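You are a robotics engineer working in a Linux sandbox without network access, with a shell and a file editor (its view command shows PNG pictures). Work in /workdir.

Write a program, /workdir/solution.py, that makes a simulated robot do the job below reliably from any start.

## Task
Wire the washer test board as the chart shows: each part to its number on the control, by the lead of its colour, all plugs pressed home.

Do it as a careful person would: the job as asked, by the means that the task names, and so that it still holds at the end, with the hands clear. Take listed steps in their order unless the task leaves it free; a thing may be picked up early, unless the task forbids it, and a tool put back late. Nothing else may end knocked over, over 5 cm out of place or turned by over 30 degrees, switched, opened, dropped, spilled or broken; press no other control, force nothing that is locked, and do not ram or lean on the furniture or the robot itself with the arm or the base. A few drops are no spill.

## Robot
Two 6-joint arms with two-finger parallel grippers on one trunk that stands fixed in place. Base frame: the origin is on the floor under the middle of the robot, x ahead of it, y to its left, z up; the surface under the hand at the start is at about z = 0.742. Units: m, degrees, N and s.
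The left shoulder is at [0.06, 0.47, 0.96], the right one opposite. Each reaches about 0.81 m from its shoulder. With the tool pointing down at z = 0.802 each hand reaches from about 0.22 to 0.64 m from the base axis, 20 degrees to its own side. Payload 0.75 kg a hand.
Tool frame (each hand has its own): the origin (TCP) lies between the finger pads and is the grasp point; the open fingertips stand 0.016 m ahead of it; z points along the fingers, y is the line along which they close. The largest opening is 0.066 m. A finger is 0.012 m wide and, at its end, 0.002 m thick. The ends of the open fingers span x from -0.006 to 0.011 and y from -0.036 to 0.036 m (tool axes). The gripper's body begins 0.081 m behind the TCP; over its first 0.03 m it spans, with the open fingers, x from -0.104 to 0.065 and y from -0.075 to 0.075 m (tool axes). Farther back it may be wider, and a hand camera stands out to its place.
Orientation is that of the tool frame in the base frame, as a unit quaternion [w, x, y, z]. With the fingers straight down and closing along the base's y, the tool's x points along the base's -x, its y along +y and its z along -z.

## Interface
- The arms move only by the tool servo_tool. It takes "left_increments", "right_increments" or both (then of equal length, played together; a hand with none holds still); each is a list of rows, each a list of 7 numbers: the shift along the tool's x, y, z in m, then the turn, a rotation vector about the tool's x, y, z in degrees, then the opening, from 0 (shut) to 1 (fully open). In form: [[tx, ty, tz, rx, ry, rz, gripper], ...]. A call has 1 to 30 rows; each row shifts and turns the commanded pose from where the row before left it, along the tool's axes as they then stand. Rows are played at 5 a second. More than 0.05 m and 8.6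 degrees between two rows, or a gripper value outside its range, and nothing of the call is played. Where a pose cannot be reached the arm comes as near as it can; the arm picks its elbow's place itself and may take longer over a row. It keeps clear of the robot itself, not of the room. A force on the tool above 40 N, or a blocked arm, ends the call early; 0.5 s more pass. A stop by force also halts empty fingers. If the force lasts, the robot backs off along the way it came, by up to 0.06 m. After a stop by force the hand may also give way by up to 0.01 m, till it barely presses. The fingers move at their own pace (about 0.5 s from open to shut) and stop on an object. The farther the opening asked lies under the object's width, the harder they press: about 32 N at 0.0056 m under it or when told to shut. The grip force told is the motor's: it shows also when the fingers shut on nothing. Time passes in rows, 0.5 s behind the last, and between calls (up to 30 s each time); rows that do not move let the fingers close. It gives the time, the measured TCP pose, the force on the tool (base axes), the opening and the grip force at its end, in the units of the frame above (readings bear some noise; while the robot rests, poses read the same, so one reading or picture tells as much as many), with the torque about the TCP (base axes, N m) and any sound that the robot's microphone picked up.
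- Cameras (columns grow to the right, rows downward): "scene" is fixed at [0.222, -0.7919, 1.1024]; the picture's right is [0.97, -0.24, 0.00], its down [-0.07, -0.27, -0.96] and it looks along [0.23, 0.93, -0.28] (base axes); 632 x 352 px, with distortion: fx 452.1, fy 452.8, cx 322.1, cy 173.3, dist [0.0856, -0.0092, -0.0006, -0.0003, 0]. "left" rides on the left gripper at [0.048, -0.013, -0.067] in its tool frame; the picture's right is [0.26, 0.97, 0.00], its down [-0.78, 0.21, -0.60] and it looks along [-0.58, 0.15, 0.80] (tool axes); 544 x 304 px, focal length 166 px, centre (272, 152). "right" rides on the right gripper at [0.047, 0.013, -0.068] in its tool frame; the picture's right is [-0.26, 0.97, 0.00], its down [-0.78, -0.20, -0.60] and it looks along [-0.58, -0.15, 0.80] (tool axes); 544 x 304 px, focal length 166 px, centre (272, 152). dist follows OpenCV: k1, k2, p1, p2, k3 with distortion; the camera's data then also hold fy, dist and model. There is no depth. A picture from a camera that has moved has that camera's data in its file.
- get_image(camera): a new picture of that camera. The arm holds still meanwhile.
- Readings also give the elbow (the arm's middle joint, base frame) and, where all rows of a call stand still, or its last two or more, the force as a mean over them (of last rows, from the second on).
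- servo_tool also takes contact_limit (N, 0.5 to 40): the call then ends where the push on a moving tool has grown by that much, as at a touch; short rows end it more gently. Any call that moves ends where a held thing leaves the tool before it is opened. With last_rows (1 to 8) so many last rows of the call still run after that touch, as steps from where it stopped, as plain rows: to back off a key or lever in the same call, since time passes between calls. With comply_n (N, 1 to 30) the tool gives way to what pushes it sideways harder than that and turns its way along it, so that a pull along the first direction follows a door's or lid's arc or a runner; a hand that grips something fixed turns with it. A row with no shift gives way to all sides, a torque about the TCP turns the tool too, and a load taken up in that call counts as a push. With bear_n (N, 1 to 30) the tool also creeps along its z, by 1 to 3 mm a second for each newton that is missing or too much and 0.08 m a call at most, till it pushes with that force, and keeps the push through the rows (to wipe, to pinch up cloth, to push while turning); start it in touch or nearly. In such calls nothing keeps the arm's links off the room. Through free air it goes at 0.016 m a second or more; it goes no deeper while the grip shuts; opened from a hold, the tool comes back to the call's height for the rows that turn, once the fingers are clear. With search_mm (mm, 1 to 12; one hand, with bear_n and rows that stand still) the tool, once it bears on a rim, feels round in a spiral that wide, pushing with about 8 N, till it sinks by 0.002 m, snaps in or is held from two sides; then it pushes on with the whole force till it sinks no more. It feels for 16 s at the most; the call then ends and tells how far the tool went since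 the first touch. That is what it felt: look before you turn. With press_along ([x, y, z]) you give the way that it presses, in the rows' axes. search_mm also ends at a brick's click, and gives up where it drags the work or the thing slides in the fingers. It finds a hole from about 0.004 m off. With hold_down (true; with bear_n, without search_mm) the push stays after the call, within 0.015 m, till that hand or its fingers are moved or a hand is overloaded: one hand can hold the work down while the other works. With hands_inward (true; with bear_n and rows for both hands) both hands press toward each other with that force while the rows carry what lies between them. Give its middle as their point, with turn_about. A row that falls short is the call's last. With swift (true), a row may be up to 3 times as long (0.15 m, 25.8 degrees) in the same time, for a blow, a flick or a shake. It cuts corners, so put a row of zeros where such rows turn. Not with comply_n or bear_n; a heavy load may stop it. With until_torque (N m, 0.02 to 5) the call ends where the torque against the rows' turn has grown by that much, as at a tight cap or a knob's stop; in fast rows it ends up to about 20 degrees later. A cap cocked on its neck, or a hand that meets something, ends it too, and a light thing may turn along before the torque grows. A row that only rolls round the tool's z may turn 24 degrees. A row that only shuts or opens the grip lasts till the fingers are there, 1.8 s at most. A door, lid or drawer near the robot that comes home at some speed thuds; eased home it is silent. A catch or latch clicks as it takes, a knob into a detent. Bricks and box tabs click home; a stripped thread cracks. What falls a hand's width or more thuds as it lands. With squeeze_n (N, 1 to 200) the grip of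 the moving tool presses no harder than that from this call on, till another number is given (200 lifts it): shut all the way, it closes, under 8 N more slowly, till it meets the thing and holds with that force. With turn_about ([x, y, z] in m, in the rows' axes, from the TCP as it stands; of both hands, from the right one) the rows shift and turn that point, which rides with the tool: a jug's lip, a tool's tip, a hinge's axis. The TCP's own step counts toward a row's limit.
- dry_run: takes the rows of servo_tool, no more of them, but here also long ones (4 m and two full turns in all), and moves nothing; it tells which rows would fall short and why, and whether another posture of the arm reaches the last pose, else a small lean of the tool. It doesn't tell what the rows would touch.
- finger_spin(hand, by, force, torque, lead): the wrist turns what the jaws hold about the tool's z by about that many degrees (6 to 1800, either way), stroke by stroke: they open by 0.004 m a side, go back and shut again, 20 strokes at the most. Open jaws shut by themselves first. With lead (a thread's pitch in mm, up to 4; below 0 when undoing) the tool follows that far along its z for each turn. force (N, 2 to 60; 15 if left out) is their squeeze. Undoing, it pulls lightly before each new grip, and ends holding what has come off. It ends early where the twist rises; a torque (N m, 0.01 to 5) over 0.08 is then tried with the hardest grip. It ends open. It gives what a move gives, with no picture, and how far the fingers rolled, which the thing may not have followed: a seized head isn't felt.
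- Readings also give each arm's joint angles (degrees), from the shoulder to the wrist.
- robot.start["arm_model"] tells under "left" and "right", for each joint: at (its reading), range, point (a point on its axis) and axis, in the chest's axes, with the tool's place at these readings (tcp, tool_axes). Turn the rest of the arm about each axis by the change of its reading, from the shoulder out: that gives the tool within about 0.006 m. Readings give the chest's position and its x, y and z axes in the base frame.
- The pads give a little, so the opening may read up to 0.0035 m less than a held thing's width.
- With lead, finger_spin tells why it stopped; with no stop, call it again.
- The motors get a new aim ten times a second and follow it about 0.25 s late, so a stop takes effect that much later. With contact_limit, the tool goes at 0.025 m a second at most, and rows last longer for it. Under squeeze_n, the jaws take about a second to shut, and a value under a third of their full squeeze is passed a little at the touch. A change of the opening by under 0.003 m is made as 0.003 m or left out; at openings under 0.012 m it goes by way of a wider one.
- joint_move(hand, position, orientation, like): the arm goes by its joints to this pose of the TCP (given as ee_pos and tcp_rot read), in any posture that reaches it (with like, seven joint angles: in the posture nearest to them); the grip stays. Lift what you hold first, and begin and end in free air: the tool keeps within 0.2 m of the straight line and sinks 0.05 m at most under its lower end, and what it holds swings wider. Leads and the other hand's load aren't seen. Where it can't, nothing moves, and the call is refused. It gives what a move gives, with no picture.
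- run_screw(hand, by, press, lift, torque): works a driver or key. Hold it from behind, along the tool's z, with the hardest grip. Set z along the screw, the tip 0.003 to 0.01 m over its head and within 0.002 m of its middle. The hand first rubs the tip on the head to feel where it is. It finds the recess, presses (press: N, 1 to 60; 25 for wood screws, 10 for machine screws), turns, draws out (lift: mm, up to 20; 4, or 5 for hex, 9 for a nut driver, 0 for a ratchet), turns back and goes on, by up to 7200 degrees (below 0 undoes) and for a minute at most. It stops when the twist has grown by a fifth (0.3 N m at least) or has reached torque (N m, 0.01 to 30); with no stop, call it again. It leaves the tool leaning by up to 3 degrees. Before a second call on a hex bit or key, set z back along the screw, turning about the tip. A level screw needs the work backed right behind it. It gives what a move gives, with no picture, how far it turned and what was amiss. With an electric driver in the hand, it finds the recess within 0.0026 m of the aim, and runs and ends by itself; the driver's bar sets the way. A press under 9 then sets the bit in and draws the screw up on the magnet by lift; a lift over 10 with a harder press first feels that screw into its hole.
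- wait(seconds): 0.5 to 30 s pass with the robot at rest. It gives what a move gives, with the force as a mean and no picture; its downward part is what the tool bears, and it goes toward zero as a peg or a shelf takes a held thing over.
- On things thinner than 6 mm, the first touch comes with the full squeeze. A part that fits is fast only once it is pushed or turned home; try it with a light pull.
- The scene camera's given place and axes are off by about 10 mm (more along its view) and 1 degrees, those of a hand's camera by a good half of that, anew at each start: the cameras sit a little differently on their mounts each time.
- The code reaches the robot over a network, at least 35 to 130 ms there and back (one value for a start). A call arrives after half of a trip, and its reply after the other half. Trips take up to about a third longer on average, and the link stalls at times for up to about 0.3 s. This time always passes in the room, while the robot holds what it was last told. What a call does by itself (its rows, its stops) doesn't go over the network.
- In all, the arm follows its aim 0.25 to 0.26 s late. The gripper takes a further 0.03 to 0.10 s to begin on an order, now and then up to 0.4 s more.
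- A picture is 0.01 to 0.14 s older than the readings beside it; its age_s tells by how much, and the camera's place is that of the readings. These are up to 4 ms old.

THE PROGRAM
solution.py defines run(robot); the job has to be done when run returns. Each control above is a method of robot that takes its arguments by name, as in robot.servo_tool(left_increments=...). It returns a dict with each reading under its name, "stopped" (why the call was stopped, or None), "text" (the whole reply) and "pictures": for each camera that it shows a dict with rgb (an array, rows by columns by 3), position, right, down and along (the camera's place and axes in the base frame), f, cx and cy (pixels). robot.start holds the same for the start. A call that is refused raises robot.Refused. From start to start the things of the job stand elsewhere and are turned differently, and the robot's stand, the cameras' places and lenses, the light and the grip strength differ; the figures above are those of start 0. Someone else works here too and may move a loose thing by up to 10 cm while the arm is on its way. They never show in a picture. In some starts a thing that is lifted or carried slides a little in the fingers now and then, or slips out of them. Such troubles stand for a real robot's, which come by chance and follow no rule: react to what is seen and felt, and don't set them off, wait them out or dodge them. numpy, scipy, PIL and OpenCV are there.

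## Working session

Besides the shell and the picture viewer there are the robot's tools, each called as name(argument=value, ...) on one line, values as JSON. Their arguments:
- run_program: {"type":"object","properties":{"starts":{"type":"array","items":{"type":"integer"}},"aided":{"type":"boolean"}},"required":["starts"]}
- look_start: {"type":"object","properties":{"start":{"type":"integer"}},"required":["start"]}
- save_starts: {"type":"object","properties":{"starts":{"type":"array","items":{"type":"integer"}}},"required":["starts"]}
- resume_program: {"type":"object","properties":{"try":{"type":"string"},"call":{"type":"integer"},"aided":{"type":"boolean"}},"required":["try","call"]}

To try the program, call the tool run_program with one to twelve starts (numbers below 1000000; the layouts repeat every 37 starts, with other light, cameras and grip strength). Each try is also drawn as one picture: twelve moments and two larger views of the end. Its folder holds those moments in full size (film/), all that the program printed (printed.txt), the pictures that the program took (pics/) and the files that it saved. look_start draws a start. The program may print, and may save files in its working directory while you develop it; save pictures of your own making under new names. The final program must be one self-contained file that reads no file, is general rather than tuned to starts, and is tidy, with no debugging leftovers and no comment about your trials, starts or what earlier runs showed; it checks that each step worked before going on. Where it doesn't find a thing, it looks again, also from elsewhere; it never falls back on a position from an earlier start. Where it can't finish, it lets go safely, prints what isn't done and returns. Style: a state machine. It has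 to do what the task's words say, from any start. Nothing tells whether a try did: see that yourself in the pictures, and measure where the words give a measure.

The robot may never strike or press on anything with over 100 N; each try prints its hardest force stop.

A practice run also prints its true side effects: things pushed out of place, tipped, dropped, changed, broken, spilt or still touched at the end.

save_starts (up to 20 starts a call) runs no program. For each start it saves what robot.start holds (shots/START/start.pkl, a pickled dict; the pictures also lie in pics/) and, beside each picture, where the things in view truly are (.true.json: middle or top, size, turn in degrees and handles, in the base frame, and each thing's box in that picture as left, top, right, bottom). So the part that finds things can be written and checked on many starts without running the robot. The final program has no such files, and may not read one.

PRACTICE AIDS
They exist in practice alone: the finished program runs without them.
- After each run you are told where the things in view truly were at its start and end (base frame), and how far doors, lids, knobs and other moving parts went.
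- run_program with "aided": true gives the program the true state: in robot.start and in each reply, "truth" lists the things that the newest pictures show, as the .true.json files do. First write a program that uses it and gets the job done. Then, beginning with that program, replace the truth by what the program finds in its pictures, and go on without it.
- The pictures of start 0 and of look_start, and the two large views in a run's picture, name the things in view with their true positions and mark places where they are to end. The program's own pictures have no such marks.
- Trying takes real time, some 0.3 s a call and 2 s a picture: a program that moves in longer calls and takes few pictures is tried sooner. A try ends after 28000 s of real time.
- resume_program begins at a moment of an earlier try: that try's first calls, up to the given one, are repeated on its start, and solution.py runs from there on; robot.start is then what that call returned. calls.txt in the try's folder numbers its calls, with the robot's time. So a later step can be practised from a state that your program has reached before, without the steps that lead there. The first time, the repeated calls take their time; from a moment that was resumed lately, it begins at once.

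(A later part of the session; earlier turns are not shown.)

```bash
cd /workdir; cat src/80_job.py
```

```text
# ---------------------------------------------------------------- the job

# The chart: the parts from left to right, each with its lead's colour and its number on the control.
CHART = (("coin drop", "yellow", 2), ("door lock", "red", 1), ("water valve", "blue", 4),
         ("level switch", "green", 5), ("drain pump", "black", 3))
SOCKETS = {colour: ((0, y), (CONTROL_X, CONTROL_YS[number - 1])) for y, (_, colour, number) in zip(PART_YS, CHART)}
ORDER = ("green", "blue", "black", "red", "yellow")
OPEN, WIDE_OPEN = 0.032, 0.044
SLACK, TAUT = 0.2, 0.22
MOST_TRIES = 6
SURE, POSSIBLE = 0.62, 0.48


class Job:
    """The state machine: each state is a method that returns the next one."""

    def __init__(self, robot):
        self.rig, self.seated, self.begun, self.snapped = Rig(), set(), set(), set()
        self.arms = Arms(robot, self.rig)
        self.plan = Planner(self.arms, self.seated)
        self.loose = {colour: [] for colour in SOCKETS}
        self.tries = {socket: 0 for pair in SOCKETS.values() for socket in pair}
        self.views, self.turns, self.misses = [], [], []
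        self.passes = self.mishaps = 0
        self.colour = self.socket = self.inserter = None
        self.plug = self.anchor = self.holder = self.held = None

    # Moving about

    def on_board(self, x, y, z):
        return carry(self.rig.board, np.array([[x, y, z]]) * MM)[0]

    def rest_pose(self, hand):
        return tool_pose([0.3, 0.38 * SIDE[hand], 1.02])

    def go(self, goals, pace=1.0):
        """Travel to poses, rising first and sinking last where they lie low."""
        routes = {}
        for hand, goal in goals.items():
            ends = (self.arms.pose(hand), goal)
            level = 0.785 + min(0.13, 0.02 + 0.5 * apart(*ends)[0])
            routes[hand] = [self.plan.ease(hand, shift((level - end[2, 3]) * Z) @ end)
                            for end in ends if end[2, 3] < level - 0.02] + [goal]
        self.arms.move(routes, pace)

    def rest(self, *hands):
        goals = {hand: self.rest_pose(hand) for hand in hands}
        goals = {hand: pose for hand, pose in goals.items() if apart(self.arms.pose(hand), pose)[0] > 0.05}
        if goals:
            self.go(goals)

    # Looking

    def look_from(self, hand, wish, leeway=0.03):
        self.go({hand: self.plan.ease(hand, wish, leeway)})
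        return self.arms.look(hand)

    def scan(self, spot):
        """Three views onto a spot, by the nearer hand."""
        hand = "left" if spot[1] > 0 else "right"
        self.rest(OTHER[hand])
        self.arms.opening[hand] = FULL_GAP
        return [self.look_from(hand, backed(tool_pose(spot, -70 * SIDE[hand], tilt) @ turn(X, lean), 0.17))
                for tilt, lean in ((0, 15), (20, 0), (0, -15))]

    def first_sight(self, hand):
        """Find where the camera sits on this hand, and with it the board."""
        arms, rig, views = self.arms, self.rig, [self.arms.look(hand)]
        told = inverse(forward(hand, views[0].joints)) @ views[0].told_pose
        for x, y in ((0.3, 0.2), (0.37, 0.05), (0.42, -0.05), (0.32, 0), (0.42, 0.14), (0.34, -0.1)):
            arms.move({hand: tool_pose([x, y * SIDE[hand], 1.03])})
            views.append(arms.look(hand))
            if len(views) > 2:
                rig.mount[hand], share = fit_mount(views, told)
                view = arms.look(hand)
                seen = share > 0.6 and rig.learn(view, find_board(view))
                note("mount", hand, share, seen)  #D
                if seen:
                    return
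                del rig.mount[hand]
        raise Mishap("the board was not found")

    def loose_plugs(self, views, colour):
        """The poses of the loose plugs of this colour that the views show best, and how sure that is."""
        found = [locate_plug(views_of(views, place(guess)) or views, colour, guess)
                 for guess in plug_guesses(views, colour, self.rig.board, self.plan.likely)]
        if not found:
            return [], 0
        poses, sureness = (np.array(part) for part in zip(*found))
        sureness -= 0.3 * (1 - self.plan.likely(place(poses)))
        sureness -= 0.04 * sum(norm(place(poses) - miss) < 0.015 for miss in self.misses)
        note("seen", colour, *[np.r_[place(inverse(self.rig.board) @ p) / MM, s * 100] for p, s in zip(poses, sureness)])  #D
        plugs = []
        for index in np.argsort(-sureness)[:(sureness > sureness.max() - 0.08).sum()]:
            if all(norm(place(poses[index] - other)) > 0.016 for other in plugs):
                plugs.append(poses[index])
        return plugs[:2 - len(self.seated.intersection(SOCKETS[colour]))], sureness.max()

    # Holding

    def held_pose(self):
        if not self.arms.grips(self.holder):
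            raise Mishap("the plug has slipped out")
        return self.arms.pose(self.holder) @ self.held

    def measure_held(self, hands):
        """Look at the held plug with these hands' cameras and correct its pose in the grip; gives the views."""
        self.held_pose()
        views = [self.arms.look(hand) for hand in hands]
        expected = squared_up(self.held, self.arms.gap(self.holder))
        held, fit = fit_held(views, self.arms.pose(self.holder), expected)
        note("held", *hands, fit.share, fit.met, place(held)[::2] / MM, grip_angle(held), "moved", grip_roll(held), (place(held) - place(self.held))[::2] / MM, grip_angle(held) - grip_angle(self.held))  #D
        shot("held", views, self.arms.pose(self.holder) @ held)  #D
        if fit.share > 0.33:
            self.held = squared_up(held, self.arms.gap(self.holder))
        elif len(hands) > 1:
            raise Mishap("the plug is not to be seen between the fingers")
        return views

    def shut_on(self, hand, plug, kinds):
        """Shut a hand on a plug at this pose; False unless the gap tells of one of these kinds of grip."""
        held = inverse(self.arms.pose(hand)) @ plug
        self.arms.grip(hand, 0)
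        note("shut", hand, self.arms.gap(hand) / MM, place(held) / MM, grip_angle(held), grip_roll(held))  #D
        if grip_kind(self.arms.gap(hand)) not in kinds:
            return False
        self.holder, self.held = hand, squared_up(held, self.arms.gap(hand))
        return True

    def let_go(self, hand, distance=0.05):
        self.arms.grip(hand, OPEN)
        if hand == self.holder:
            self.holder = None
        self.arms.move({hand: backed(self.arms.pose(hand), distance)}, 0.6)

    def ready(self):
        """Whether the plug is held so that it can be pressed home: by its rear, and at a good angle."""
        pads = carry(inverse(self.held), PAD[None])[0] / MM
        grips = np.array([inverse(self.held), self.plan.insertion(self.socket)[1]])
        cost, least = self.plan.pressing(self.holder, self.socket, grips)
        return (self.arms.gap(self.holder) > 14 * MM and norm(pads[:2]) < 5.5 and pads[2] < 4
                and 5 < grip_angle(self.held) < 72 and cost < least + 8)

    def rank(self, socket):
        """Of a lead's sockets the one farther to its hand's side comes first: the other end is to lie out there."""
        return 0.3 * socket[0] - SIDE[self.plan.insertion(socket)[0]] * socket[1]

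    def root(self):
        """Where the lead is plugged in already, if it is."""
        sockets = self.seated.intersection(SOCKETS[self.colour])
        return self.on_board(*sockets.pop(), 30) if sockets else None

    def free_spot(self, aside):
        """A place on the table this far (mm) to the holder's side, in easy reach and clear of the other leads."""
        spots = np.array([self.on_board(x, SIDE[self.holder] * aside, TABLE_Z) for x in range(-20, 101, 20)])
        others = [plug for colour in SOCKETS if colour != self.colour for plug in self.loose[colour]]
        room = norm(spots[:, None] - np.reshape(others, (-1, 3))).min(1, initial=0.1)
        away, stretch = norm(spots - self.on_board(*self.socket, 0)), norm(spots - SHOULDER[self.holder])
        return spots[(room - 0.3 * away - 4 * np.maximum(0, stretch - 0.5) ** 2).argmax()]

    # Plugging in

    def depth(self):
        """How far the held plug's tip lies below the socket's mouth; beside the mouth it counts as above it."""
        miss = carry(inverse(self.plan.socket_pose(self.socket)) @ self.held_pose(), TIP * [Z] * MM)[0] - TIP * Z * MM
        return miss[2] if norm(miss[:2]) < 6 * MM else -2 * MM

    def feel_in(self, pose, lag):
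        """Set the plug's tip into the mouth, feeling for it if need be; gives the pose to press from."""
        arms, hand = self.arms, self.holder
        for force, wiggles in ((2, 0), (9, 0), (9, 5)):
            if self.depth() < 3 * MM:
                arms.bear(hand, pose, force, lag, wiggles)
                note("pressed", force, "snap" in arms.sounds, mmdeg(inverse(self.plan.socket_pose(self.socket)) @ self.held_pose()), np.array(arms.reply[hand + "_contact_force"]))  #D
        if self.depth() > 2.3 * MM:
            return pose
        arms.bear(hand, pose, 0, lag)
        arms.search(hand)
        note("pressed", 9, "search", "snap" in arms.sounds, mmdeg(inverse(self.plan.socket_pose(self.socket)) @ self.held_pose()), np.array(arms.reply[hand + "_contact_force"]))  #D
        self.measure_held([hand])
        return shift(place((self.held_pose() - pose @ self.held) @ shift(TIP * Z * MM))) @ pose

    def press(self, pose, lag, force, wiggles=5):
        """Press down on the held plug from the height that it has got to; a negative force pulls."""
        sunk = self.arms.pose(self.holder)[2, 3] - pose[2, 3] - 2 * MM * (force > 0)
        self.arms.bear(self.holder, shift(sunk * Z) @ pose, force, lag, wiggles)
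        if wiggles: note("pressed", force, "snap" in self.arms.sounds, mmdeg(inverse(self.plan.socket_pose(self.socket)) @ self.held_pose()), np.array(self.arms.reply[self.holder + "_contact_force"]))  #D

    def press_home(self, pose, lag):
        """While the tip is in the mouth, press harder till the plug snaps, and once more; then ease off."""
        for force, depth in ((13, 0.8), (19, 1.8), (24, 2.5), (28, 2.5), (16, 2.5)):
            if "snap" not in self.arms.sounds and depth * MM < self.depth() < 11 * MM:
                self.press(pose, lag, force)
        if "snap" in self.arms.sounds:
            self.press(pose, lag, 18)
        self.press(pose, lag, -3, 0)
        if "snap" in self.arms.sounds:
            self.arms.sounds.remove("snap")
            self.snapped.add(self.socket)

    def pull_out(self, pose, lag):
        """Draw the held plug out of its socket again; False if it does not come."""
        for force in (-10, -16, -22, -27):
            self.press(pose, lag, force)
            if self.depth() < 0:
                self.arms.move({self.holder: shift(0.03 * Z) @ pose}, 0.3, lag)
                self.arms.sounds.discard("pop")
                return True
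        self.press(pose, lag, 3, 0)
        return False

    # States

    def survey(self):
        """Calibrate the cameras and the arms on the board, and note where the leads lie."""
        arms, rig, views = self.arms, self.rig, []
        arms.opening = {hand: FULL_GAP for hand in HANDS}
        arms.move({hand: self.rest_pose(hand) for hand in HANDS})
        for hand, side in SIDE.items():
            self.first_sight(hand)
            for x, y, z, yaw, tilt, roll in ((30, 100, 160, 30, -5, 0), (0, 60, 130, -15, 25, 0),
                                             (70, 80, 170, -70, 0, 0), (-20, 120, 250, -80, 70, 100),
                                             (60, 200, 250, -110, 60, 140), (130, 230, 150, -80, 5, 0),
                                             (30, 260, 140, -95, 0, 0), (-50, 230, 150, -60, 0, 0)):
                wish = tool_pose(np.array([x, y * side, z]) * MM, yaw * side, tilt) @ turn(Z, -roll * side)
                views.append(self.look_from(hand, rig.board @ wish))
                rig.learn(views[-1], doubt=4)
            note("survey", hand, len(rig.sightings[hand]))  #D
            self.rest(hand)
        for view in views:
            view.pose = rig.tool(view.hand, view.joints) @ rig.mount[view.hand]
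        for colour in SOCKETS:
            self.loose[colour] = [place(plug) for plug in self.loose_plugs(views, colour)[0]]
        return self.choose

    def choose(self):
        """Take up the next empty socket, of each lead the outer one first."""
        if "pop" in self.arms.sounds:
            return self.inspect
        for most in (3, MOST_TRIES):
            for colour in ORDER:
                for socket in sorted(SOCKETS[colour], key=self.rank):
                    if socket not in self.seated and self.tries[socket] < most:
                        self.tries[socket] += 1
                        self.colour, self.socket, self.inserter = colour, socket, self.plan.insertion(socket)[0]
                        self.passes = self.mishaps = 0
                        note("=====", colour, socket, self.inserter)  #D
                        return self.check if socket in self.begun else self.find
        return self.inspect if self.socket else self.finish

    def find(self):
        """Look for the lead's loose plugs, first where they were last seen, and choose one."""
        spots = [self.on_board(x, y, TABLE_Z) for x, y in lattice((-30, 140), (-290, -90, 90, 290))]
        if self.loose[self.colour]:
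            last = np.mean(self.loose[self.colour], 0)
            spots = sorted([last, *spots], key=lambda spot: norm(spot - last))
        finds = []
        while spots and len(finds) < 12:
            spot = spots.pop(0)
            views = self.scan(spot)
            plugs, sureness = self.loose_plugs(views, self.colour)
            finds.append((sureness, spot, plugs, views))
            if sureness > SURE and min(norm(place(plug) - spot) for plug in plugs) < 0.08:
                break
            if sureness > POSSIBLE and all(norm(place(plugs[0]) - find[1]) > 0.035 for find in finds):
                spots.insert(0, place(plugs[0]))
        sureness, _, plugs, self.views = max(finds, key=lambda find: find[0])
        if sureness < POSSIBLE:
            return self.choose
        plugs.sort(key=lambda plug: self.plan.pick(plug, self.stations())[0])
        self.plug, self.loose[self.colour] = plugs[0], [place(plug) for plug in plugs]
        self.anchor = self.root()
        if len(plugs) > 1 and norm(place(plugs[1]) - self.on_board(*self.socket, 0)) < SLACK:
            self.anchor = place(plugs[1])
        return self.pick

    def stations(self):
        return {self.inserter: Planner.REAR, OTHER[self.inserter]: Planner.FRONT}

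    def pick(self):
        """Close in on the plug, looking on the way, and take it up."""
        arms, plug = self.arms, self.plug
        failures = sum(norm(place(plug) - miss) < 0.03 for miss in self.misses)
        cost, hand, pose = self.plan.pick(plug, self.stations(), whim=4 * failures)
        self.misses.append(place(plug))
        self.rest(OTHER[hand])
        arms.opening[hand] = WIDE_OPEN
        for distance in (0.07, 0.025):
            if cost > UNREACHABLE:
                return self.choose
            if distance > 0.05:
                self.go({hand: backed(pose, distance)})
            else:
                arms.move({hand: backed(pose, distance)}, 0.6)
            self.views = [arms.look(hand), *self.views[:3]]
            plug, sureness = locate_plug(self.views, self.colour, plug)
            shot("pick", self.views[:1], plug)  #D
            cost, hand, pose = self.plan.pick(plug, {hand: self.stations()[hand]}, pose)
            note("pick", hand, sureness, cost, place(inverse(self.rig.board) @ plug) / MM, plug[2, :3] / DEG, mmdeg(inverse(plug) @ pose)[3:])  #D
            if sureness < POSSIBLE:
                return self.choose
        arms.opening[hand] = (2 * np.abs(pose[:3, 1] @ plug[:3, :3]) @ BODY + 9) * MM
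        arms.move({hand: backed(pose, 0.012)}, 0.4)
        arms.move({hand: pose}, 0.3)
        arms.settle(hand, pose, pose[:3, 1])
        if not self.shut_on(hand, plug, ("narrow", "wide")):
            self.let_go(hand)
            return self.choose
        arms.move({hand: backed(pose, 0.06)}, 0.5)
        self.measure_held([hand])
        self.misses.pop()
        return self.meet

    def meet(self):
        """Bring the plug to where the hands can pass it on till the inserter has it by its rear, tip forward."""
        arms, hand = self.arms, self.holder
        lifted = np.array([0.4, 0.12 * SIDE[hand], self.rig.board[2, 3] + 0.48])
        anchor, reach = (lifted, 0.06) if self.anchor is None else (self.anchor, SLACK)
        cost, plug, turns = self.plan.handover(hand, self.held, self.socket, anchor, reach, self.passes)
        self.passes += 1
        if cost > UNREACHABLE or self.passes > 4:
            note("no handover")  #D
            return self.put_down
        note("meet", cost, place(inverse(self.rig.board) @ plug) / MM, plug[2, :3], norm(place(plug) - anchor), *[self.rig.joints(h, plug @ g) for h, g in [(self.holder, inverse(self.held))] + turns])  #D
        self.plug, self.turns = plug, list(turns)
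        pose = plug @ inverse(self.held)
        way = place(pose - arms.pose(hand))
        rise = shift(max(0, way[2]) * 0.4 * Z + 0.3 * way) @ arms.pose(hand)
        arms.move({hand: [self.plan.ease(hand, rise, angle=30), pose]}, 0.8)
        return self.hand_over

    def hand_over(self):
        """The free hand takes the plug; where it shuts on the other's fingers, it tries farther from them."""
        arms, giver = self.arms, self.holder
        hand, grip = self.turns.pop(0)

        def goal(spacing=0.0):
            plug = self.held_pose()
            plug = plug @ turn(Z, 0 if plug[:3, 0] @ self.plug[:3, 0] > 0 else 180)
            return plug @ shift(-np.sign(grip[2, 2]) * spacing * Z) @ grip

        arms.opening[hand] = WIDE_OPEN
        distance, angle = apart(arms.pose(hand), goal())
        route = [backed(goal(), 0.03)]
        if distance > 0.12 or angle > 70:
            route = [backed(arms.pose(hand), 0.04)] * int(distance < 0.12) + [backed(goal(), 0.09)] + route
        arms.move({hand: route})
        kinds = [("wide", "across", "narrow")[np.digitize(abs(grip_roll(inverse(grip))), (15, 75))]]
        for attempt, spacing in enumerate(np.array([1.5 * ("across" in kinds), 2, 4, 0]) * MM):
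            self.measure_held(HANDS)
            pose = goal(spacing)
            arms.move({hand: pose}, 0.3)
            if arms.settle(hand, pose, pose[:3, 1]) and apart(pose, goal(spacing))[0] < 5 * MM:
                if self.shut_on(hand, self.held_pose(), kinds if attempt < 3 else ("narrow", "wide")):
                    break
            arms.grip(hand, WIDE_OPEN)
            arms.move({hand: backed(goal(), 0.03)}, 0.5)
        else:
            raise Mishap("the other hand got no hold of the plug")
        self.let_go(giver)
        if self.turns:
            return self.hand_over
        self.measure_held(HANDS)
        arms.move({giver: [backed(arms.pose(giver), 0.05), self.rest_pose(giver)]})
        return self.carry if self.ready() else self.meet

    def carry(self):
        """Bring the plug over its socket, laying a hanging end of the lead down beside the board."""
        arms, hand = self.arms, self.holder
        hover = self.plan.socket_pose(self.socket, 0.03) @ inverse(self.held)
        route = []
        if self.anchor is None:
            spot = self.free_spot(min(420, SIDE[hand] * self.socket[1] + 320))
            foot = self.on_board(*self.socket, TABLE_Z)
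            self.anchor = foot + 0.18 * unit(spot - foot) + 0.03 * X
            arms.move({hand: [self.plan.ease(hand, shift(0.08 * Z) @ arms.pose(hand)),
                              self.plan.ease(hand, put(hover, spot + 0.4 * Z), 0.02, 40)]}, 0.6)
            arms.wait(6)
            route = [put(hover, spot + 0.15 * Z)]
        self.loose[self.colour] = [self.anchor]
        span = place(hover) - self.anchor
        route.append(shift(max(0.06, np.sqrt(max(0, TAUT ** 2 - norm(span[:2]) ** 2)) - span[2]) * Z) @ hover)
        arms.move({hand: [self.plan.ease(hand, pose, 0.015, 25) for pose in route]}, 0.6)
        arms.wait(2)
        arms.move({hand: hover}, 0.4)
        return self.insert

    def insert(self):
        """Line the plug's tip up with the socket's mouth, clear of leads, and press it in."""
        arms, hand = self.arms, self.holder
        for attempt in range(4):
            view, = self.measure_held([hand])
            if not self.ready():
                break
            self.rig.learn(view)
            if is_crossed(view, self.rig.board, self.socket): note("crossed")  #D
            for height in (0.012, 0.003):
                hover = self.plan.socket_pose(self.socket, height) @ inverse(self.held)
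                arms.move({hand: hover}, 0.3)
            arms.settle(hand, hover, Z)
            note("hover", mmdeg(inverse(self.plan.socket_pose(self.socket)) @ arms.pose(hand) @ self.held), arms.joints(hand))  #D
            lag = arms.lag(hand)
            self.begun.add(self.socket)
            self.snapped.discard(self.socket)
            pose = self.feel_in(shift(-6 * MM * Z) @ hover, lag)
            self.press_home(pose, lag)
            if self.socket not in self.snapped:
                self.measure_held([hand])
            if self.socket in self.snapped or self.depth() > 3 * MM:
                return self.check
            arms.move({hand: shift(0.025 * Z) @ hover}, 0.3, lag)
            self.begun.remove(self.socket)
        return self.meet

    def check(self):
        """Let the plug stand and see if it is home; else press anew, and pull it out if a lead is caught under it."""
        arms, hand, socket = self.arms, self.holder or self.inserter, self.socket
        self.rest(OTHER[hand])
        for attempt in range(4):
            self.holder, grip = None, self.plan.regrip(hand, socket)
            arms.grip(hand, OPEN)
            if apart(arms.pose(hand), self.plan.socket_pose(socket) @ grip)[0] > 0.03:
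                self.go({hand: backed(self.plan.socket_pose(socket) @ grip, 0.05)})
                arms.move({hand: backed(self.plan.socket_pose(socket) @ grip, 0.015)}, 0.4)
            gap = seat_gap(arms.look(hand), self.rig.board, socket)
            if gap is None:
                gap = 1.7 * MM if socket in self.snapped else 4.5 * MM
            if gap < (1.3 + 0.3 * attempt if socket in self.snapped else attempt - 2) * MM:
                self.seated.add(socket)
                break
            plug = self.plan.socket_pose(socket, gap - 9 * MM)
            arms.move({hand: plug @ grip}, 0.4)
            arms.settle(hand, plug @ grip, Z)
            lag = arms.lag(hand)
            if not self.shut_on(hand, plug, ("wide", "across")):
                self.loose[self.colour] = [place(plug)]
                break
            if attempt >= 3 - (socket in self.snapped) and self.passes < 5 and self.pull_out(plug @ grip, lag):
                self.passes += 1
                self.begun.remove(socket)
                self.anchor = place(plug) - 0.1 * Z if self.root() is None else self.root()
                return self.carry
            self.press_home(plug @ grip, lag)
        else:
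            self.let_go(hand)
            return self.choose
        self.begun.remove(socket)
        self.let_go(hand)
        return self.choose

    def inspect(self):
        """Look at each seated plug; one that is gone or has come up is taken in hand again."""
        self.arms.sounds.discard("pop")
        self.socket = None
        for hand in HANDS:
            self.rest(OTHER[hand])
            self.arms.opening[hand] = FULL_GAP
            for socket in sorted(self.seated):
                inserter, grip = self.plan.insertion(socket)
                if inserter == hand and self.tries[socket] < MOST_TRIES:
                    wish = backed(self.plan.socket_pose(socket, 0.02) @ grip, 0.035)
                    gaps = (seat_gap(self.look_from(hand, wish @ turn(X, lean), 0.003), self.rig.board, socket)
                            for lean in (0, 12, -12))
                    if not any(gap is not None and gap < (1 + 0.3 * self.tries[socket]) * MM for gap in gaps):
                        self.seated.remove(socket)
                        self.begun.add(socket)
        note("inspected", len(self.seated))  #D
        return self.choose

    def recover(self):
        """After a mishap: clear the empty hands away, then go on with the held plug or look for it again."""
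        self.mishaps += 1
        if self.holder and (self.socket in self.begun or self.mishaps > 2 or not self.arms.grips(self.holder)):
            fallen = place(self.arms.pose(self.holder)) * [1, 1, 0] + self.on_board(0, 0, TABLE_Z) * Z
            self.holder, self.loose[self.colour] = None, [fallen]
        for hand in HANDS:
            if hand != self.holder and apart(self.arms.pose(hand), self.rest_pose(hand))[0] > 0.05:
                self.let_go(hand, 0.08)
                self.rest(hand)
        return self.meet if self.holder else self.choose if self.colour else self.survey

    def put_down(self):
        """Lay the held plug beside the board, or on its bare middle if the lead is too short, to begin anew."""
        hand, spot, root = self.holder, self.free_spot(245), self.root()
        if root is not None and norm(spot - root) > 0.27:
            spot = self.on_board(55, -100 * SIDE[hand], BOARD_Z)
        self.rest(OTHER[hand])
        wish = tool_pose(spot + 0.05 * Z, heading(spot - SHOULDER[hand]), 20)
        self.go({hand: self.plan.ease(hand, wish, 0.01, 30)}, 0.6)
        self.let_go(hand)
        self.loose[self.colour] = [spot]
        return self.choose

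    def finish(self):
        """End with both hands empty and clear of the work."""
        if self.holder:
            self.put_down()
        self.rest(*HANDS)

    def report(self):
        for part, colour, number in CHART:
            for socket, name in zip(SOCKETS[colour], (f"the {part}", f"control {number}")):
                if socket not in self.seated:
                    print(f"Not done: the {colour} lead is not plugged into {name}.")


def run(robot):
    job = Job(robot)
    state, mishaps = job.survey, 0
    state = resume(job, robot) or state  #D
    while state:
        snap(job, state.__name__)  #D
        try:
            state = state()
        except (Mishap, robot.Refused) as mishap:
            print(f"In {state.__name__}: {mishap}")
            note("MISHAP", state.__name__, mishap)  #D
            mishaps += 1
            state = job.recover if mishaps < 20 else job.finish if mishaps < 24 else None
    job.report()
```

```bash
cd /workdir; cat src/10_geometry.py src/15_kinematics.py src/50_arms.py src/70_planner.py
```

```text
import itertools

import cv2
import numpy as np
from scipy.optimize import least_squares
from scipy.spatial.transform import Rotation

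MM = 0.001
DEG = np.pi / 180
X, Y, Z = np.eye(3)
HANDS = ("left", "right")
OTHER = {"left": "right", "right": "left"}


# ---------------------------------------------------------------- geometry

def twist(values):
    """The 4 x 4 pose(s) of a shift (m) and a rotation vector (rad)."""
    values = np.asarray(values, float)
    flat = values.reshape(-1, 6)
    poses = np.tile(np.eye(4), (len(flat), 1, 1))
    poses[:, :3, :3] = Rotation.from_rotvec(flat[:, 3:]).as_matrix()
    poses[:, :3, 3] = flat[:, :3]
    return poses.reshape(values.shape[:-1] + (4, 4))


def untwist(poses):
    flat = poses.reshape(-1, 4, 4)
    turns = Rotation.from_matrix(flat[:, :3, :3]).as_rotvec()
    return np.c_[flat[:, :3, 3], turns].reshape(poses.shape[:-2] + (6,))


def shift(vectors):
    poses = np.tile(np.eye(4), np.shape(vectors)[:-1] + (1, 1))
    poses[..., :3, 3] = vectors
    return poses


def turn(axis, degrees):
    """The pose(s) turned about a unit axis."""
    angle = np.asarray(degrees, float)[..., None, None] * DEG
    cross = np.zeros((4, 4))
    cross[[2, 0, 1], [1, 2, 0]] = axis
    cross -= cross.T
    return np.eye(4) + np.sin(angle) * cross + (1 - np.cos(angle)) * (cross @ cross)


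def inverse(poses):
    return np.linalg.inv(poses)


def carry(poses, points):
    """Points (n x 3) taken through one pose or through each of several."""
    return points @ np.swapaxes(poses[..., :3, :3], -1, -2) + poses[..., None, :3, 3]


def place(pose):
    return pose[..., :3, 3]


def put(pose, position):
    """The same orientation at another position."""
    return shift(position - place(pose)) @ pose


def norm(vectors):
    return np.linalg.norm(vectors, axis=-1)


def unit(vectors):
    return vectors / np.maximum(norm(vectors), 1e-12)[..., None]


def heading(vectors):
    return np.arctan2(vectors[..., 1], vectors[..., 0]) / DEG


def wrap(degrees, period=360):
    return (degrees + period / 2) % period - period / 2


def apart(first, second):
    """Distance (m) and angle (degrees) between two poses."""
    step = untwist(inverse(first) @ second)
    return norm(step[..., :3]), norm(step[..., 3:]) / DEG


def lattice(*axes):
    return np.stack(np.meshgrid(*axes, indexing="ij"), -1).reshape(-1, len(axes)).astype(float)


def ramp(values, low, high):
    return np.clip((values - low) / (high - low), 0, 1)


# ---------------------------------------------------------------- arm kinematics

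SIDE = {"left": 1, "right": -1}
SHOULDER = {"left": np.array([0.06, 0.47, 0.96]), "right": np.array([0.06, -0.47, 0.96])}
UPPER_ARM, FOREARM, HAND_LENGTH, ELBOW_CRANK = 0.30585, 0.3, 0.19973, 11.227
JOINT_LIMITS = np.array([[-60, -70, 16, -165, 12, -167], [120, 67.5, 160, 165, 120, 167]])
UNREACHABLE = 100


def tool_pose(position, yaw=0.0, tilt=0.0):
    """Fingers down, then raised by tilt toward the heading yaw, the camera below them."""
    return shift(position) @ turn(Z, yaw) @ turn(Y, 180 - tilt)


def links(hand, joints):
    """The frames of the six joints and of the tool, for rows of joint angles."""
    angles, sign = np.moveaxis(np.asarray(joints, float), -1, 0), -SIDE[hand]
    base = shift(SHOULDER[hand]) @ turn(Z, sign * angles[0])
    shoulder = base @ turn(Y, angles[1] + ELBOW_CRANK)
    elbow = shoulder @ shift(UPPER_ARM * Z) @ turn(Y, angles[2] - ELBOW_CRANK)
    forearm = elbow @ shift(FOREARM * Z) @ turn(Z, sign * angles[3])
    wrist = forearm @ turn(Y, angles[4])
    flange = wrist @ turn(Z, sign * angles[5])
    return base, shoulder, elbow, forearm, wrist, flange, flange @ shift(HAND_LENGTH * Z)


def forward(hand, joints):
    return links(hand, joints)[-1]


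def jacobian(hand, joints):
    """How the TCP shifts for a degree of each joint."""
    places = place(forward(hand, joints[..., None, :] + np.vstack([np.zeros(6), np.eye(6) * 0.01])))
    return np.swapaxes(places[..., 1:, :] - places[..., :1, :], -1, -2) / 0.01


def solve(hand, poses):
    """The joint angles for these tool poses; the elbow of a pose out of reach lies beyond its limit."""
    wrist = place(poses) - poses[..., :3, 2] * HAND_LENGTH - SHOULDER[hand]
    span, sign = np.clip(norm(wrist), 0.05, UPPER_ARM + FOREARM - 1e-6), -SIDE[hand]
    bend = np.arccos((span ** 2 - UPPER_ARM ** 2 - FOREARM ** 2) / (2 * UPPER_ARM * FOREARM)) / DEG
    lift = np.arccos((span ** 2 + UPPER_ARM ** 2 - FOREARM ** 2) / (2 * span * UPPER_ARM))
    lean = (np.arccos(unit(wrist)[..., 2]) - lift) / DEG
    rest = turn(Y, -lean - bend) @ turn(Z, -heading(wrist)) @ poses
    return np.stack([sign * heading(wrist), lean - ELBOW_CRANK, bend + ELBOW_CRANK - (norm(wrist) - span) / MM,
                     sign * heading(rest[..., :2, 2]), np.arccos(np.clip(rest[..., 2, 2], -1, 1)) / DEG,
                     sign * heading(rest[..., 2, :2] * [-1, 1])], -1)


def strain(joints):
    """A cost that grows toward the joints' limits and is prohibitive beyond them."""
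    margins = np.minimum(joints - JOINT_LIMITS[0], JOINT_LIMITS[1] - joints) / [8, 4, 12, 12, 10, 8]
    return np.where(margins > 0, 4 * np.exp(-np.abs(margins)), UNREACHABLE - 10 * margins).sum(-1)


def straight(hand, start, end):
    """Joint waypoints that keep the TCP on a straight line while the wrist turns evenly."""
    route = np.linspace(start, end, 17)
    line = np.linspace(*place(forward(hand, route[[0, -1]])), 17)
    inner = route[1:-1]
    for _ in range(8):
        misses = line[1:-1] - place(forward(hand, inner))
        steps = np.linalg.pinv(jacobian(hand, inner)[..., :3], 0.05) @ misses[..., None]
        inner[:, :3] = np.clip(inner[:, :3] + np.clip(steps[..., 0], -12, 12), *JOINT_LIMITS[:, :3])
    return route[1:]


# ---------------------------------------------------------------- moving the arms

FULL_GAP = 0.066
# For each joint: how far friction keeps it from its aim (degrees), and its stiffness (N m a degree).
DEAD_BAND = np.array([0.28, 0.65, 0.42, 0.15, 0.12, 0.25])
STIFFNESS = np.array([0.75, 4.6, 4.0, 1.36, 0.65, 0.18])
SHOULDER_STOP = 67.8
WIGGLE = 0.8


class Mishap(Exception):
    """A step did not go as planned."""


def rows_needed(hand, path):
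    """The share of a row that each step of a joint path takes at full speed."""
    poses = forward(hand, path)
    shifts, turns = apart(poses[:-1], poses[1:])
    return np.max([shifts / 0.048, turns / 8.4, np.abs(np.diff(path, axis=0)).max(1) / 11], 0) + 1e-6


class Arms:
    """Moves the tools to true poses through servo_tool and keeps track of what each arm has been told."""

    def __init__(self, robot, rig):
        self.robot, self.rig, self.reply = robot, rig, robot.start
        self.aim = {hand: self.joints(hand) for hand in HANDS}
        self.slack = {hand: np.zeros(6) for hand in HANDS}
        self.opening = {hand: min(FULL_GAP, self.gap(hand)) for hand in HANDS}
        self.sounds = set()

    def joints(self, hand):
        joints = np.delete(np.array(self.reply[hand + "_joint angles"], float), 2)
        miss = self.reply[hand + "_ee_pos"] - place(forward(hand, joints))
        return joints + np.linalg.pinv(jacobian(hand, joints), 0.05) @ miss

    def pose(self, hand):
        return self.rig.tool(hand, self.joints(hand))

    def gap(self, hand):
        return self.reply[hand + "_finger_gap"]

    def grips(self, hand):
        return self.opening[hand] == 0 and self.gap(hand) > 8 * MM

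    def lag(self, hand):
        """How far the load keeps the joints from their aim."""
        return self.aim[hand] - self.slack[hand] - self.joints(hand)

    def listen(self, reply):
        for line in reply["text"].splitlines():
            self.sounds.update(sound for sound in ("snap", "pop") if line.startswith("heard") and sound in line)
        return reply

    def look(self, hand):
        picture = self.listen(self.robot.get_image(camera=hand))["pictures"][hand]
        view = View(picture, hand, self.joints(hand), self.gap(hand))
        view.index = len(SPY.log) - 1  #D
        if hand in self.rig.mount:
            view.pose = self.pose(hand) @ self.rig.mount[hand]
            if not self.grips(hand):
                view.mask_fingers(self.rig.mount[hand])
        return view

    def play(self, paths, **options):
        """One row for each entry of the hands' equally long joint paths; False if the call was stopped."""
        for first in range(0, len(next(iter(paths.values()))), 30):
            for hand, path in paths.items():
                part = np.array([self.aim[hand], *path[first:first + 30]])
                poses = forward(hand, part)
                steps = untwist(inverse(poses[:-1]) @ poses[1:]) / [1, 1, 1, DEG, DEG, DEG]
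                opening = float(self.opening[hand] / FULL_GAP)
                options[hand + "_increments"] = [row + [opening] for row in steps.round(8).tolist()]
                for step in np.diff(part, axis=0):
                    self.slack[hand] = np.clip(self.slack[hand] + step, -DEAD_BAND, DEAD_BAND)
                self.aim[hand] = part[-1]
            self.reply = self.listen(self.robot.servo_tool(**options))
            if self.reply["stopped"] or "out of reach" in self.reply["text"]:
                note("STOP", self.reply["stopped"] or "out of reach")  #D
                for hand in paths:
                    self.aim[hand], self.slack[hand] = self.joints(hand), np.zeros(6)
                return False
        return True

    def follow(self, routes, pace, **options):
        """Take the hands together through their joint waypoints, easing in and out."""
        marks = {hand: np.cumsum([0, *rows_needed(hand, route)]) for hand, route in routes.items()}
        for count in itertools.count(int(max(mark[-1] for mark in marks.values()) / pace) + 1):
            speeds = np.minimum(np.arange(1, count + 1), 3)
            progress = np.cumsum([0, *np.minimum(speeds, speeds[::-1])])
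            paths = {hand: np.array([np.interp(progress / progress[-1], mark / mark[-1], angle)
                                     for angle in routes[hand].T]).T for hand, mark in marks.items()}
            if all(rows_needed(hand, path).max() <= pace for hand, path in paths.items()):
                return self.play({hand: path[1:] for hand, path in paths.items()}, **options)

    def move(self, goals, pace=1.0, free_lag=None, **options):
        """Straight to each hand's pose, or through its list of poses, aiming past the joints' friction."""
        routes = {}
        for hand, poses in goals.items():
            now, lag, route = self.joints(hand), self.lag(hand) if free_lag is None else free_lag, [self.aim[hand]]
            for joints in self.rig.joints(hand, np.reshape(poses, (-1, 4, 4))):
                step, now = joints - now, joints
                lag = lag * np.exp(-(norm(step) / 40) ** 2)
                slack = np.where(np.abs(step) > 0.07, 0.9 * DEAD_BAND * np.sign(step), self.slack[hand] / 2)
                route.extend(straight(hand, route[-1], np.clip(joints + lag + slack, *JOINT_LIMITS)))
            routes[hand] = np.array(route)
        if not self.follow(routes, pace, **options):
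            raise Mishap(self.reply["stopped"] or "a pose was out of reach")

    def bear(self, hand, pose, force, lag, wiggles=0):
        """Wind up the soft joints till the tool, at this pose, presses straight down; then wiggle the wrist."""
        joints = self.rig.joints(hand, pose)
        sinking = self.rig.joints(hand, shift(-MM * Z) @ pose) - joints
        unloaded = joints + lag + 0.9 * DEAD_BAND * np.tanh(sinking / 0.03)
        winding = -jacobian(hand, joints)[2] / DEG / STIFFNESS
        aim = unloaded + winding * min(force, max(0, SHOULDER_STOP - unloaded[1]) / winding[1])
        swings = [(0, 0, 0, np.cos(phase), np.sin(phase), 0) for phase in np.arange(wiggles) * 150 * DEG]
        route = np.array([self.aim[hand], aim, *(aim + WIGGLE * np.array(swing) / STIFFNESS for swing in swings), aim])
        route[1:, 1] = np.minimum(route[1:, 1], SHOULDER_STOP)
        self.follow({hand: route}, 0.15)

    def search(self, hand):
        """Let the arm feel for a hole below the tool. If it finds none, a nudge into a stop brings its aim back."""
        aim, down = forward(hand, self.aim[hand]), -self.pose(hand)[2, :3]
        if self.play({hand: [self.aim[hand]] * 4}, bear_n=9, search_mm=4, press_along=down.tolist()):
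            self.play({hand: [solve(hand, shift(-3 * MM * Z) @ aim)]}, contact_limit=0.5)
            self.aim[hand] = solve(hand, put(aim, self.reply[hand + "_ee_pos"]))

    def settle(self, hand, pose, loose):
        """Correct the aim till the tool is at the pose, or blocked; a miss along the loose direction counts less."""
        corrections = np.zeros(3)
        for attempt in range(10):
            now, before = self.pose(hand), self.joints(hand)
            miss = place(now) - place(pose)
            corrections += miss
            if norm(miss - 0.6 * loose * (miss @ loose)) < (1 + 0.1 * attempt) * MM and apart(now, pose)[1] < 1.5:
                break
            if attempt > 1 and norm(corrections) > 18 * MM:
                note("blocked", miss / MM)  #D
                return False
            self.move({hand: pose}, 0.3)
            went = self.joints(hand) - before
            self.slack[hand] = np.where(np.abs(went) > 0.12, DEAD_BAND * np.sign(went), self.slack[hand])
        return True

    def grip(self, hand, gap):
        self.opening[hand] = gap
        self.play({hand: [self.aim[hand]] * 2})

    def wait(self, seconds):
        self.reply = self.listen(self.robot.wait(seconds=seconds))


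# ---------------------------------------------------------------- choosing grips and poses

HAND_CORNERS = np.array([(x, y * side, z) for side in (1, -1) for x, y, z in (
    (27, 42, -48), (-25, 42, -50), (66, 32, -62), (32, 75, -81), (-32, 75, -81), (-104, 30, -81),
    (-104, 30, -111), (45, 45, -200), (-45, 45, -200), (5, 32, -15))]) * MM
# Boxes (mm): the table, the board, the control and the parts in the board's frame; the robot's own deck.
FIXTURES = np.array([[(-900, -900, -900), (900, 900, TABLE_Z)], list(zip(BOARD_XS, BOARD_YS, (-90, BOARD_Z))),
                     [(103, -135, -90), (157, 135, 0)],
                     *([(-13, y - 15, -90), (13, y + 15, 0)] for y in PART_YS),
                     *([(-46, y - 22, -90), (-13, y + 22, 0)] for y in PART_YS)]) * MM
ACROSS = 4
DECK = np.array([[(-900, -900, 0), (160, 900, 830)]]) * MM


def grip_pose(angle, along, across=0.0):
    """A tool in the plug's frame, its pads at a place (mm), the plug's tip turned by angle to its camera."""
    return shift(np.array([across, 0, along]) * MM) @ turn(Y, -angle) @ shift(-PAD)


def grip_angle(held):
    return np.arctan2(held[0, 2], held[2, 2]) / DEG


def grip_roll(held):
    return wrap(np.arctan2(held[1, 0], held[1, 1]) / DEG, 180)


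def grip_kind(gap):
    """How shut fingers hold a plug, by the gap between them."""
    return (None, "narrow", "wide", "across", None)[np.digitize(gap / MM, (8, 14, 18.4, 22.5))]


def squared_up(held, gap):
    """The pose of a plug in the tool's frame once the fingers have shut on it to this gap."""
    roll = {"narrow": 90, "wide": 0}.get(grip_kind(gap), grip_roll(held))
    return shift(place(held) * [1, 0, 1]) @ turn(Y, grip_angle(held)) @ turn(Z, roll)


def backed(poses, distance):
    return poses @ shift(-distance * Z)


def box_distance(points, boxes):
    """The signed distance of points from the nearest box."""
    beyond = np.maximum(boxes[:, 0] - points[..., None, :], points[..., None, :] - boxes[:, 1])
    return (norm(np.maximum(beyond, 0)) + np.minimum(beyond.max(-1), 0)).min(-1)


class Planner:
    """Weighs tool poses by how easily an arm takes them and how clear the hand stays."""

    FRONT, REAR = 11, -4

    def __init__(self, arms, seated):
        self.arms, self.rig, self.seated = arms, arms.rig, seated
        self.random = np.random.RandomState(0)

    def socket_pose(self, socket, height=0.0):
        """The pose of a plug with its tip this high over the socket's mouth."""
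        return self.rig.board @ shift(np.array([*socket, TIP[2]]) * MM + height * Z) @ turn(Y, 180)

    def boxes(self):
        plugs = [[(x - 9, y - 12, 0), (x + 9, y + 12, 36)] for x, y in self.seated]
        return np.vstack([FIXTURES, np.reshape(plugs, (-1, 2, 3)) * MM])

    def clearance(self, points):
        """The signed distance of points from the table, the board with all that is on it, and the deck."""
        local = carry(inverse(self.rig.board), points)
        return np.minimum(box_distance(local, self.boxes()), box_distance(points, DECK))

    def buried(self, points):
        """How far points lie below the top of what is at or right beside them."""
        local, boxes = carry(inverse(self.rig.board), points)[..., None, :], self.boxes()
        beside = np.maximum(boxes[:, 0] - local, local - boxes[:, 1])[..., :2].max(-1)
        return ((boxes[:, 1, 2] - local[..., 2]) * ramp(beside, 2 * MM, 0)).max(-1)

    def likely(self, points):
        """How well each place suits a loose plug, which lies on something and not in it."""
        clearance = self.clearance(points)
        return ramp(clearance, -3 * MM, 3 * MM) - 0.25 * ramp(clearance, 8 * MM, 22 * MM)

    def effort(self, hand, poses, room=0.02):
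        corners = carry(poses, HAND_CORNERS)
        local, free = carry(inverse(self.rig.board), corners), self.clearance(corners).min(-1)
        chart = np.max([0.205 + 0.4 * local[..., 2] - 0.9 * local[..., 0], np.abs(local[..., 1]) - 0.27,
                        local[..., 2] - 0.225], 0).min(-1)
        crowding = 4 * np.maximum(0, 1 - free / room) ** 2 + 2 * np.maximum(0, 1 - chart / 0.03)
        return strain(self.rig.joints(hand, poses)) + crowding

    def ease(self, hand, wish, distance=0.03, angle=15):
        """A pose near the wished one that the arm takes easily."""
        spread = np.array([distance] * 3 + [angle * DEG] * 3)

        def score(values):
            return -self.effort(hand, wish @ twist(values), 0.04) - norm(values / spread) ** 2

        return wish @ twist(climb(score, np.zeros((1, 6)), spread, rounds=10)[0][0])

    def pressing(self, hand, socket, grips):
        """The cost of pressing a plug home by each grip; the shoulder needs room to bear down."""
        poses = self.socket_pose(socket) @ grips
        return self.effort(hand, poses) + (np.maximum(0, self.rig.joints(hand, poses)[..., 1] - 57) / 4) ** 2

    def insertion(self, socket):
        """The hand and the grip that suit a socket best: across the plug's corners only for a far one."""
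        angles, rolls = lattice(np.arange(25, 63, 2.5), (0, 32, -32)).T
        grips = turn(Z, rolls) @ grip_pose(angles, self.REAR)
        costs = np.array([self.pressing(hand, socket, grips) - SIDE[hand] * socket[1] / 40 for hand in HANDS])
        costs += ((angles - 30) / 18) ** 2 + ACROSS * (rolls != 0)
        hand, grip = np.unravel_index(costs.argmin(), costs.shape)
        return HANDS[hand], grips[grip]

    def regrip(self, hand, socket):
        """Some good grip on a plug that stands in its socket."""
        angles, rolls = lattice(np.arange(15, 61, 5), (0, 32, -32)).T
        grips = turn(Z, rolls) @ grip_pose(angles, self.REAR)
        costs = self.pressing(hand, socket, grips) + ((angles - 25) / 25) ** 2 + 2 * (rolls != 0)
        return grips[(costs + self.random.rand(len(costs))).argmin()]

    def pick(self, plug, stations, near=None, whim=0):
        """The cost, hand and tool pose for taking up a lying plug, each hand at its station along it."""
        upright = max((plug @ turn(Z, roll) for roll in range(0, 360, 90)), key=lambda pose: pose[2, 0])
        on_edge = abs(plug[2, 1]) > abs(plug[2, 0])
        upright = shift(np.clip(7.5 * MM - self.clearance(place(plug)[None])[0], -MM, 3 * MM) * Z) @ upright
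        angle, lean, flip, rise = lattice(np.arange(37.5, 143, 7.5), np.arange(-40, 41, 5), (0, 180), (0, 3, 6)).T
        fingertips = lattice((-6, 11), (-12.5, 12.5) if on_edge else (-15.5, 15.5), [16]) * MM
        options = []
        for hand, station in stations.items():
            pads = upright @ shift(station * MM * Z) @ turn(Z, lean) @ turn(Y, -angle)
            poses = shift(np.outer(rise + 0.12 * np.abs(lean), MM * Z)) @ pads @ turn(Z, flip) @ shift(-PAD)
            costs = (self.effort(hand, poses) + strain(self.rig.joints(hand, backed(poses, 0.04))) / 4
                     + (lean / 15) ** 2 + 20 * np.maximum(0, 0.8 + poses[:, 2, 2]) + (rise / (2 + 2 * on_edge)) ** 2
                     + 12 * ramp(self.buried(carry(poses, fingertips)).max(-1), 2 * MM, 11 * MM))
            if station == self.FRONT:
                costs += ((angle - 110) / 20) ** 2 + UNREACHABLE * (angle < 90) + 3 * on_edge * (angle < 120)
            else:
                costs += ((angle - 80) / 30) ** 2 + flip / 150
            costs += whim * self.random.rand(len(costs)) if near is None else (apart(poses, near)[1] / 20) ** 2
            options.append((costs.min() + 2 * whim * self.random.rand(), hand, poses[costs.argmin()]))
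        return min(options, key=lambda option: option[0])

    def meeting(self, turns, last, anchor, reach):
        """The cost and plug pose that suit these turns of (hand, grip) and the way on to the last joints."""
        def score(values):
            poses, cost = twist(values), 0
            joints = [self.rig.joints(hand, poses @ grip) for hand, grip in turns]
            for hand, grip in turns:
                cost += self.effort(hand, poses @ grip, 0.11)
                cost += strain(self.rig.joints(hand, backed(poses @ grip, 0.06))) / 2
            cost += (norm(joints[0] - self.arms.joints(turns[0][0])) + norm(joints[-1] - last)) / 200
            cost += norm(joints[1] - self.arms.joints(turns[1][0])) / 400
            cost += sum((norm(again - joints[0]) / 120) ** 2 for again in joints[2:])
            cost += (np.maximum(0, norm(place(poses) - anchor) - reach) / 0.025) ** 2
            cost += (np.maximum(0, 0.3 - poses[:, 0, 3]) / 0.03) ** 2 + 4 * np.maximum(0, 0.2 - poses[:, 2, 2]) ** 2
            return -cost

        turned = Rotation.random(1200, random_state=self.random).as_rotvec()
        centre = anchor + unit(np.array([0.38, 0, 1.2]) - anchor) * reach
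        starts = np.c_[np.tile(centre, (len(turned), 1)), turned]
        starts = starts[np.argsort(-score(starts))[:4]]
        found, scores = climb(score, starts, np.array([0.03] * 3 + [0.2] * 3), rounds=8, brood=40)
        return -scores[0], twist(found[0])

    def handover(self, holder, held, socket, anchor, reach, whim):
        """Where to bring a held plug and the grips by which it gets ready; whim gives other ways a chance."""
        def facing(first, second):
            return first[:3, 2] @ second[:3, 2] < np.cos(108 * DEG)

        inserter, ready = self.insertion(socket)
        grip, helper = inverse(held), OTHER[inserter]
        last = self.rig.joints(inserter, self.socket_pose(socket) @ ready)
        rolls = turn(Z, np.arange(0, 360, 90))
        readies = rolls[::2] @ ready
        if holder == helper:
            ways = [[(inserter, ready)] for ready in readies if facing(grip, ready)]
            ways = ways or [[(inserter, rear)] for rear in rolls @ grip_pose(45, self.REAR) if facing(grip, rear)]
        else:
            fronts = [*(rolls @ grip_pose(135, self.FRONT)), *(rolls @ grip_pose(165, self.FRONT))]
            ways = [[(helper, front), (inserter, ready)] for front in fronts
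                    for ready in readies if facing(grip, front) and facing(front, ready)]
        plans = [(*self.meeting([(holder, grip), *way], last, anchor, reach), way) for way in ways]
        return min(plans, key=lambda plan: plan[0] + whim * self.random.rand(), default=(np.inf, None, None))
```

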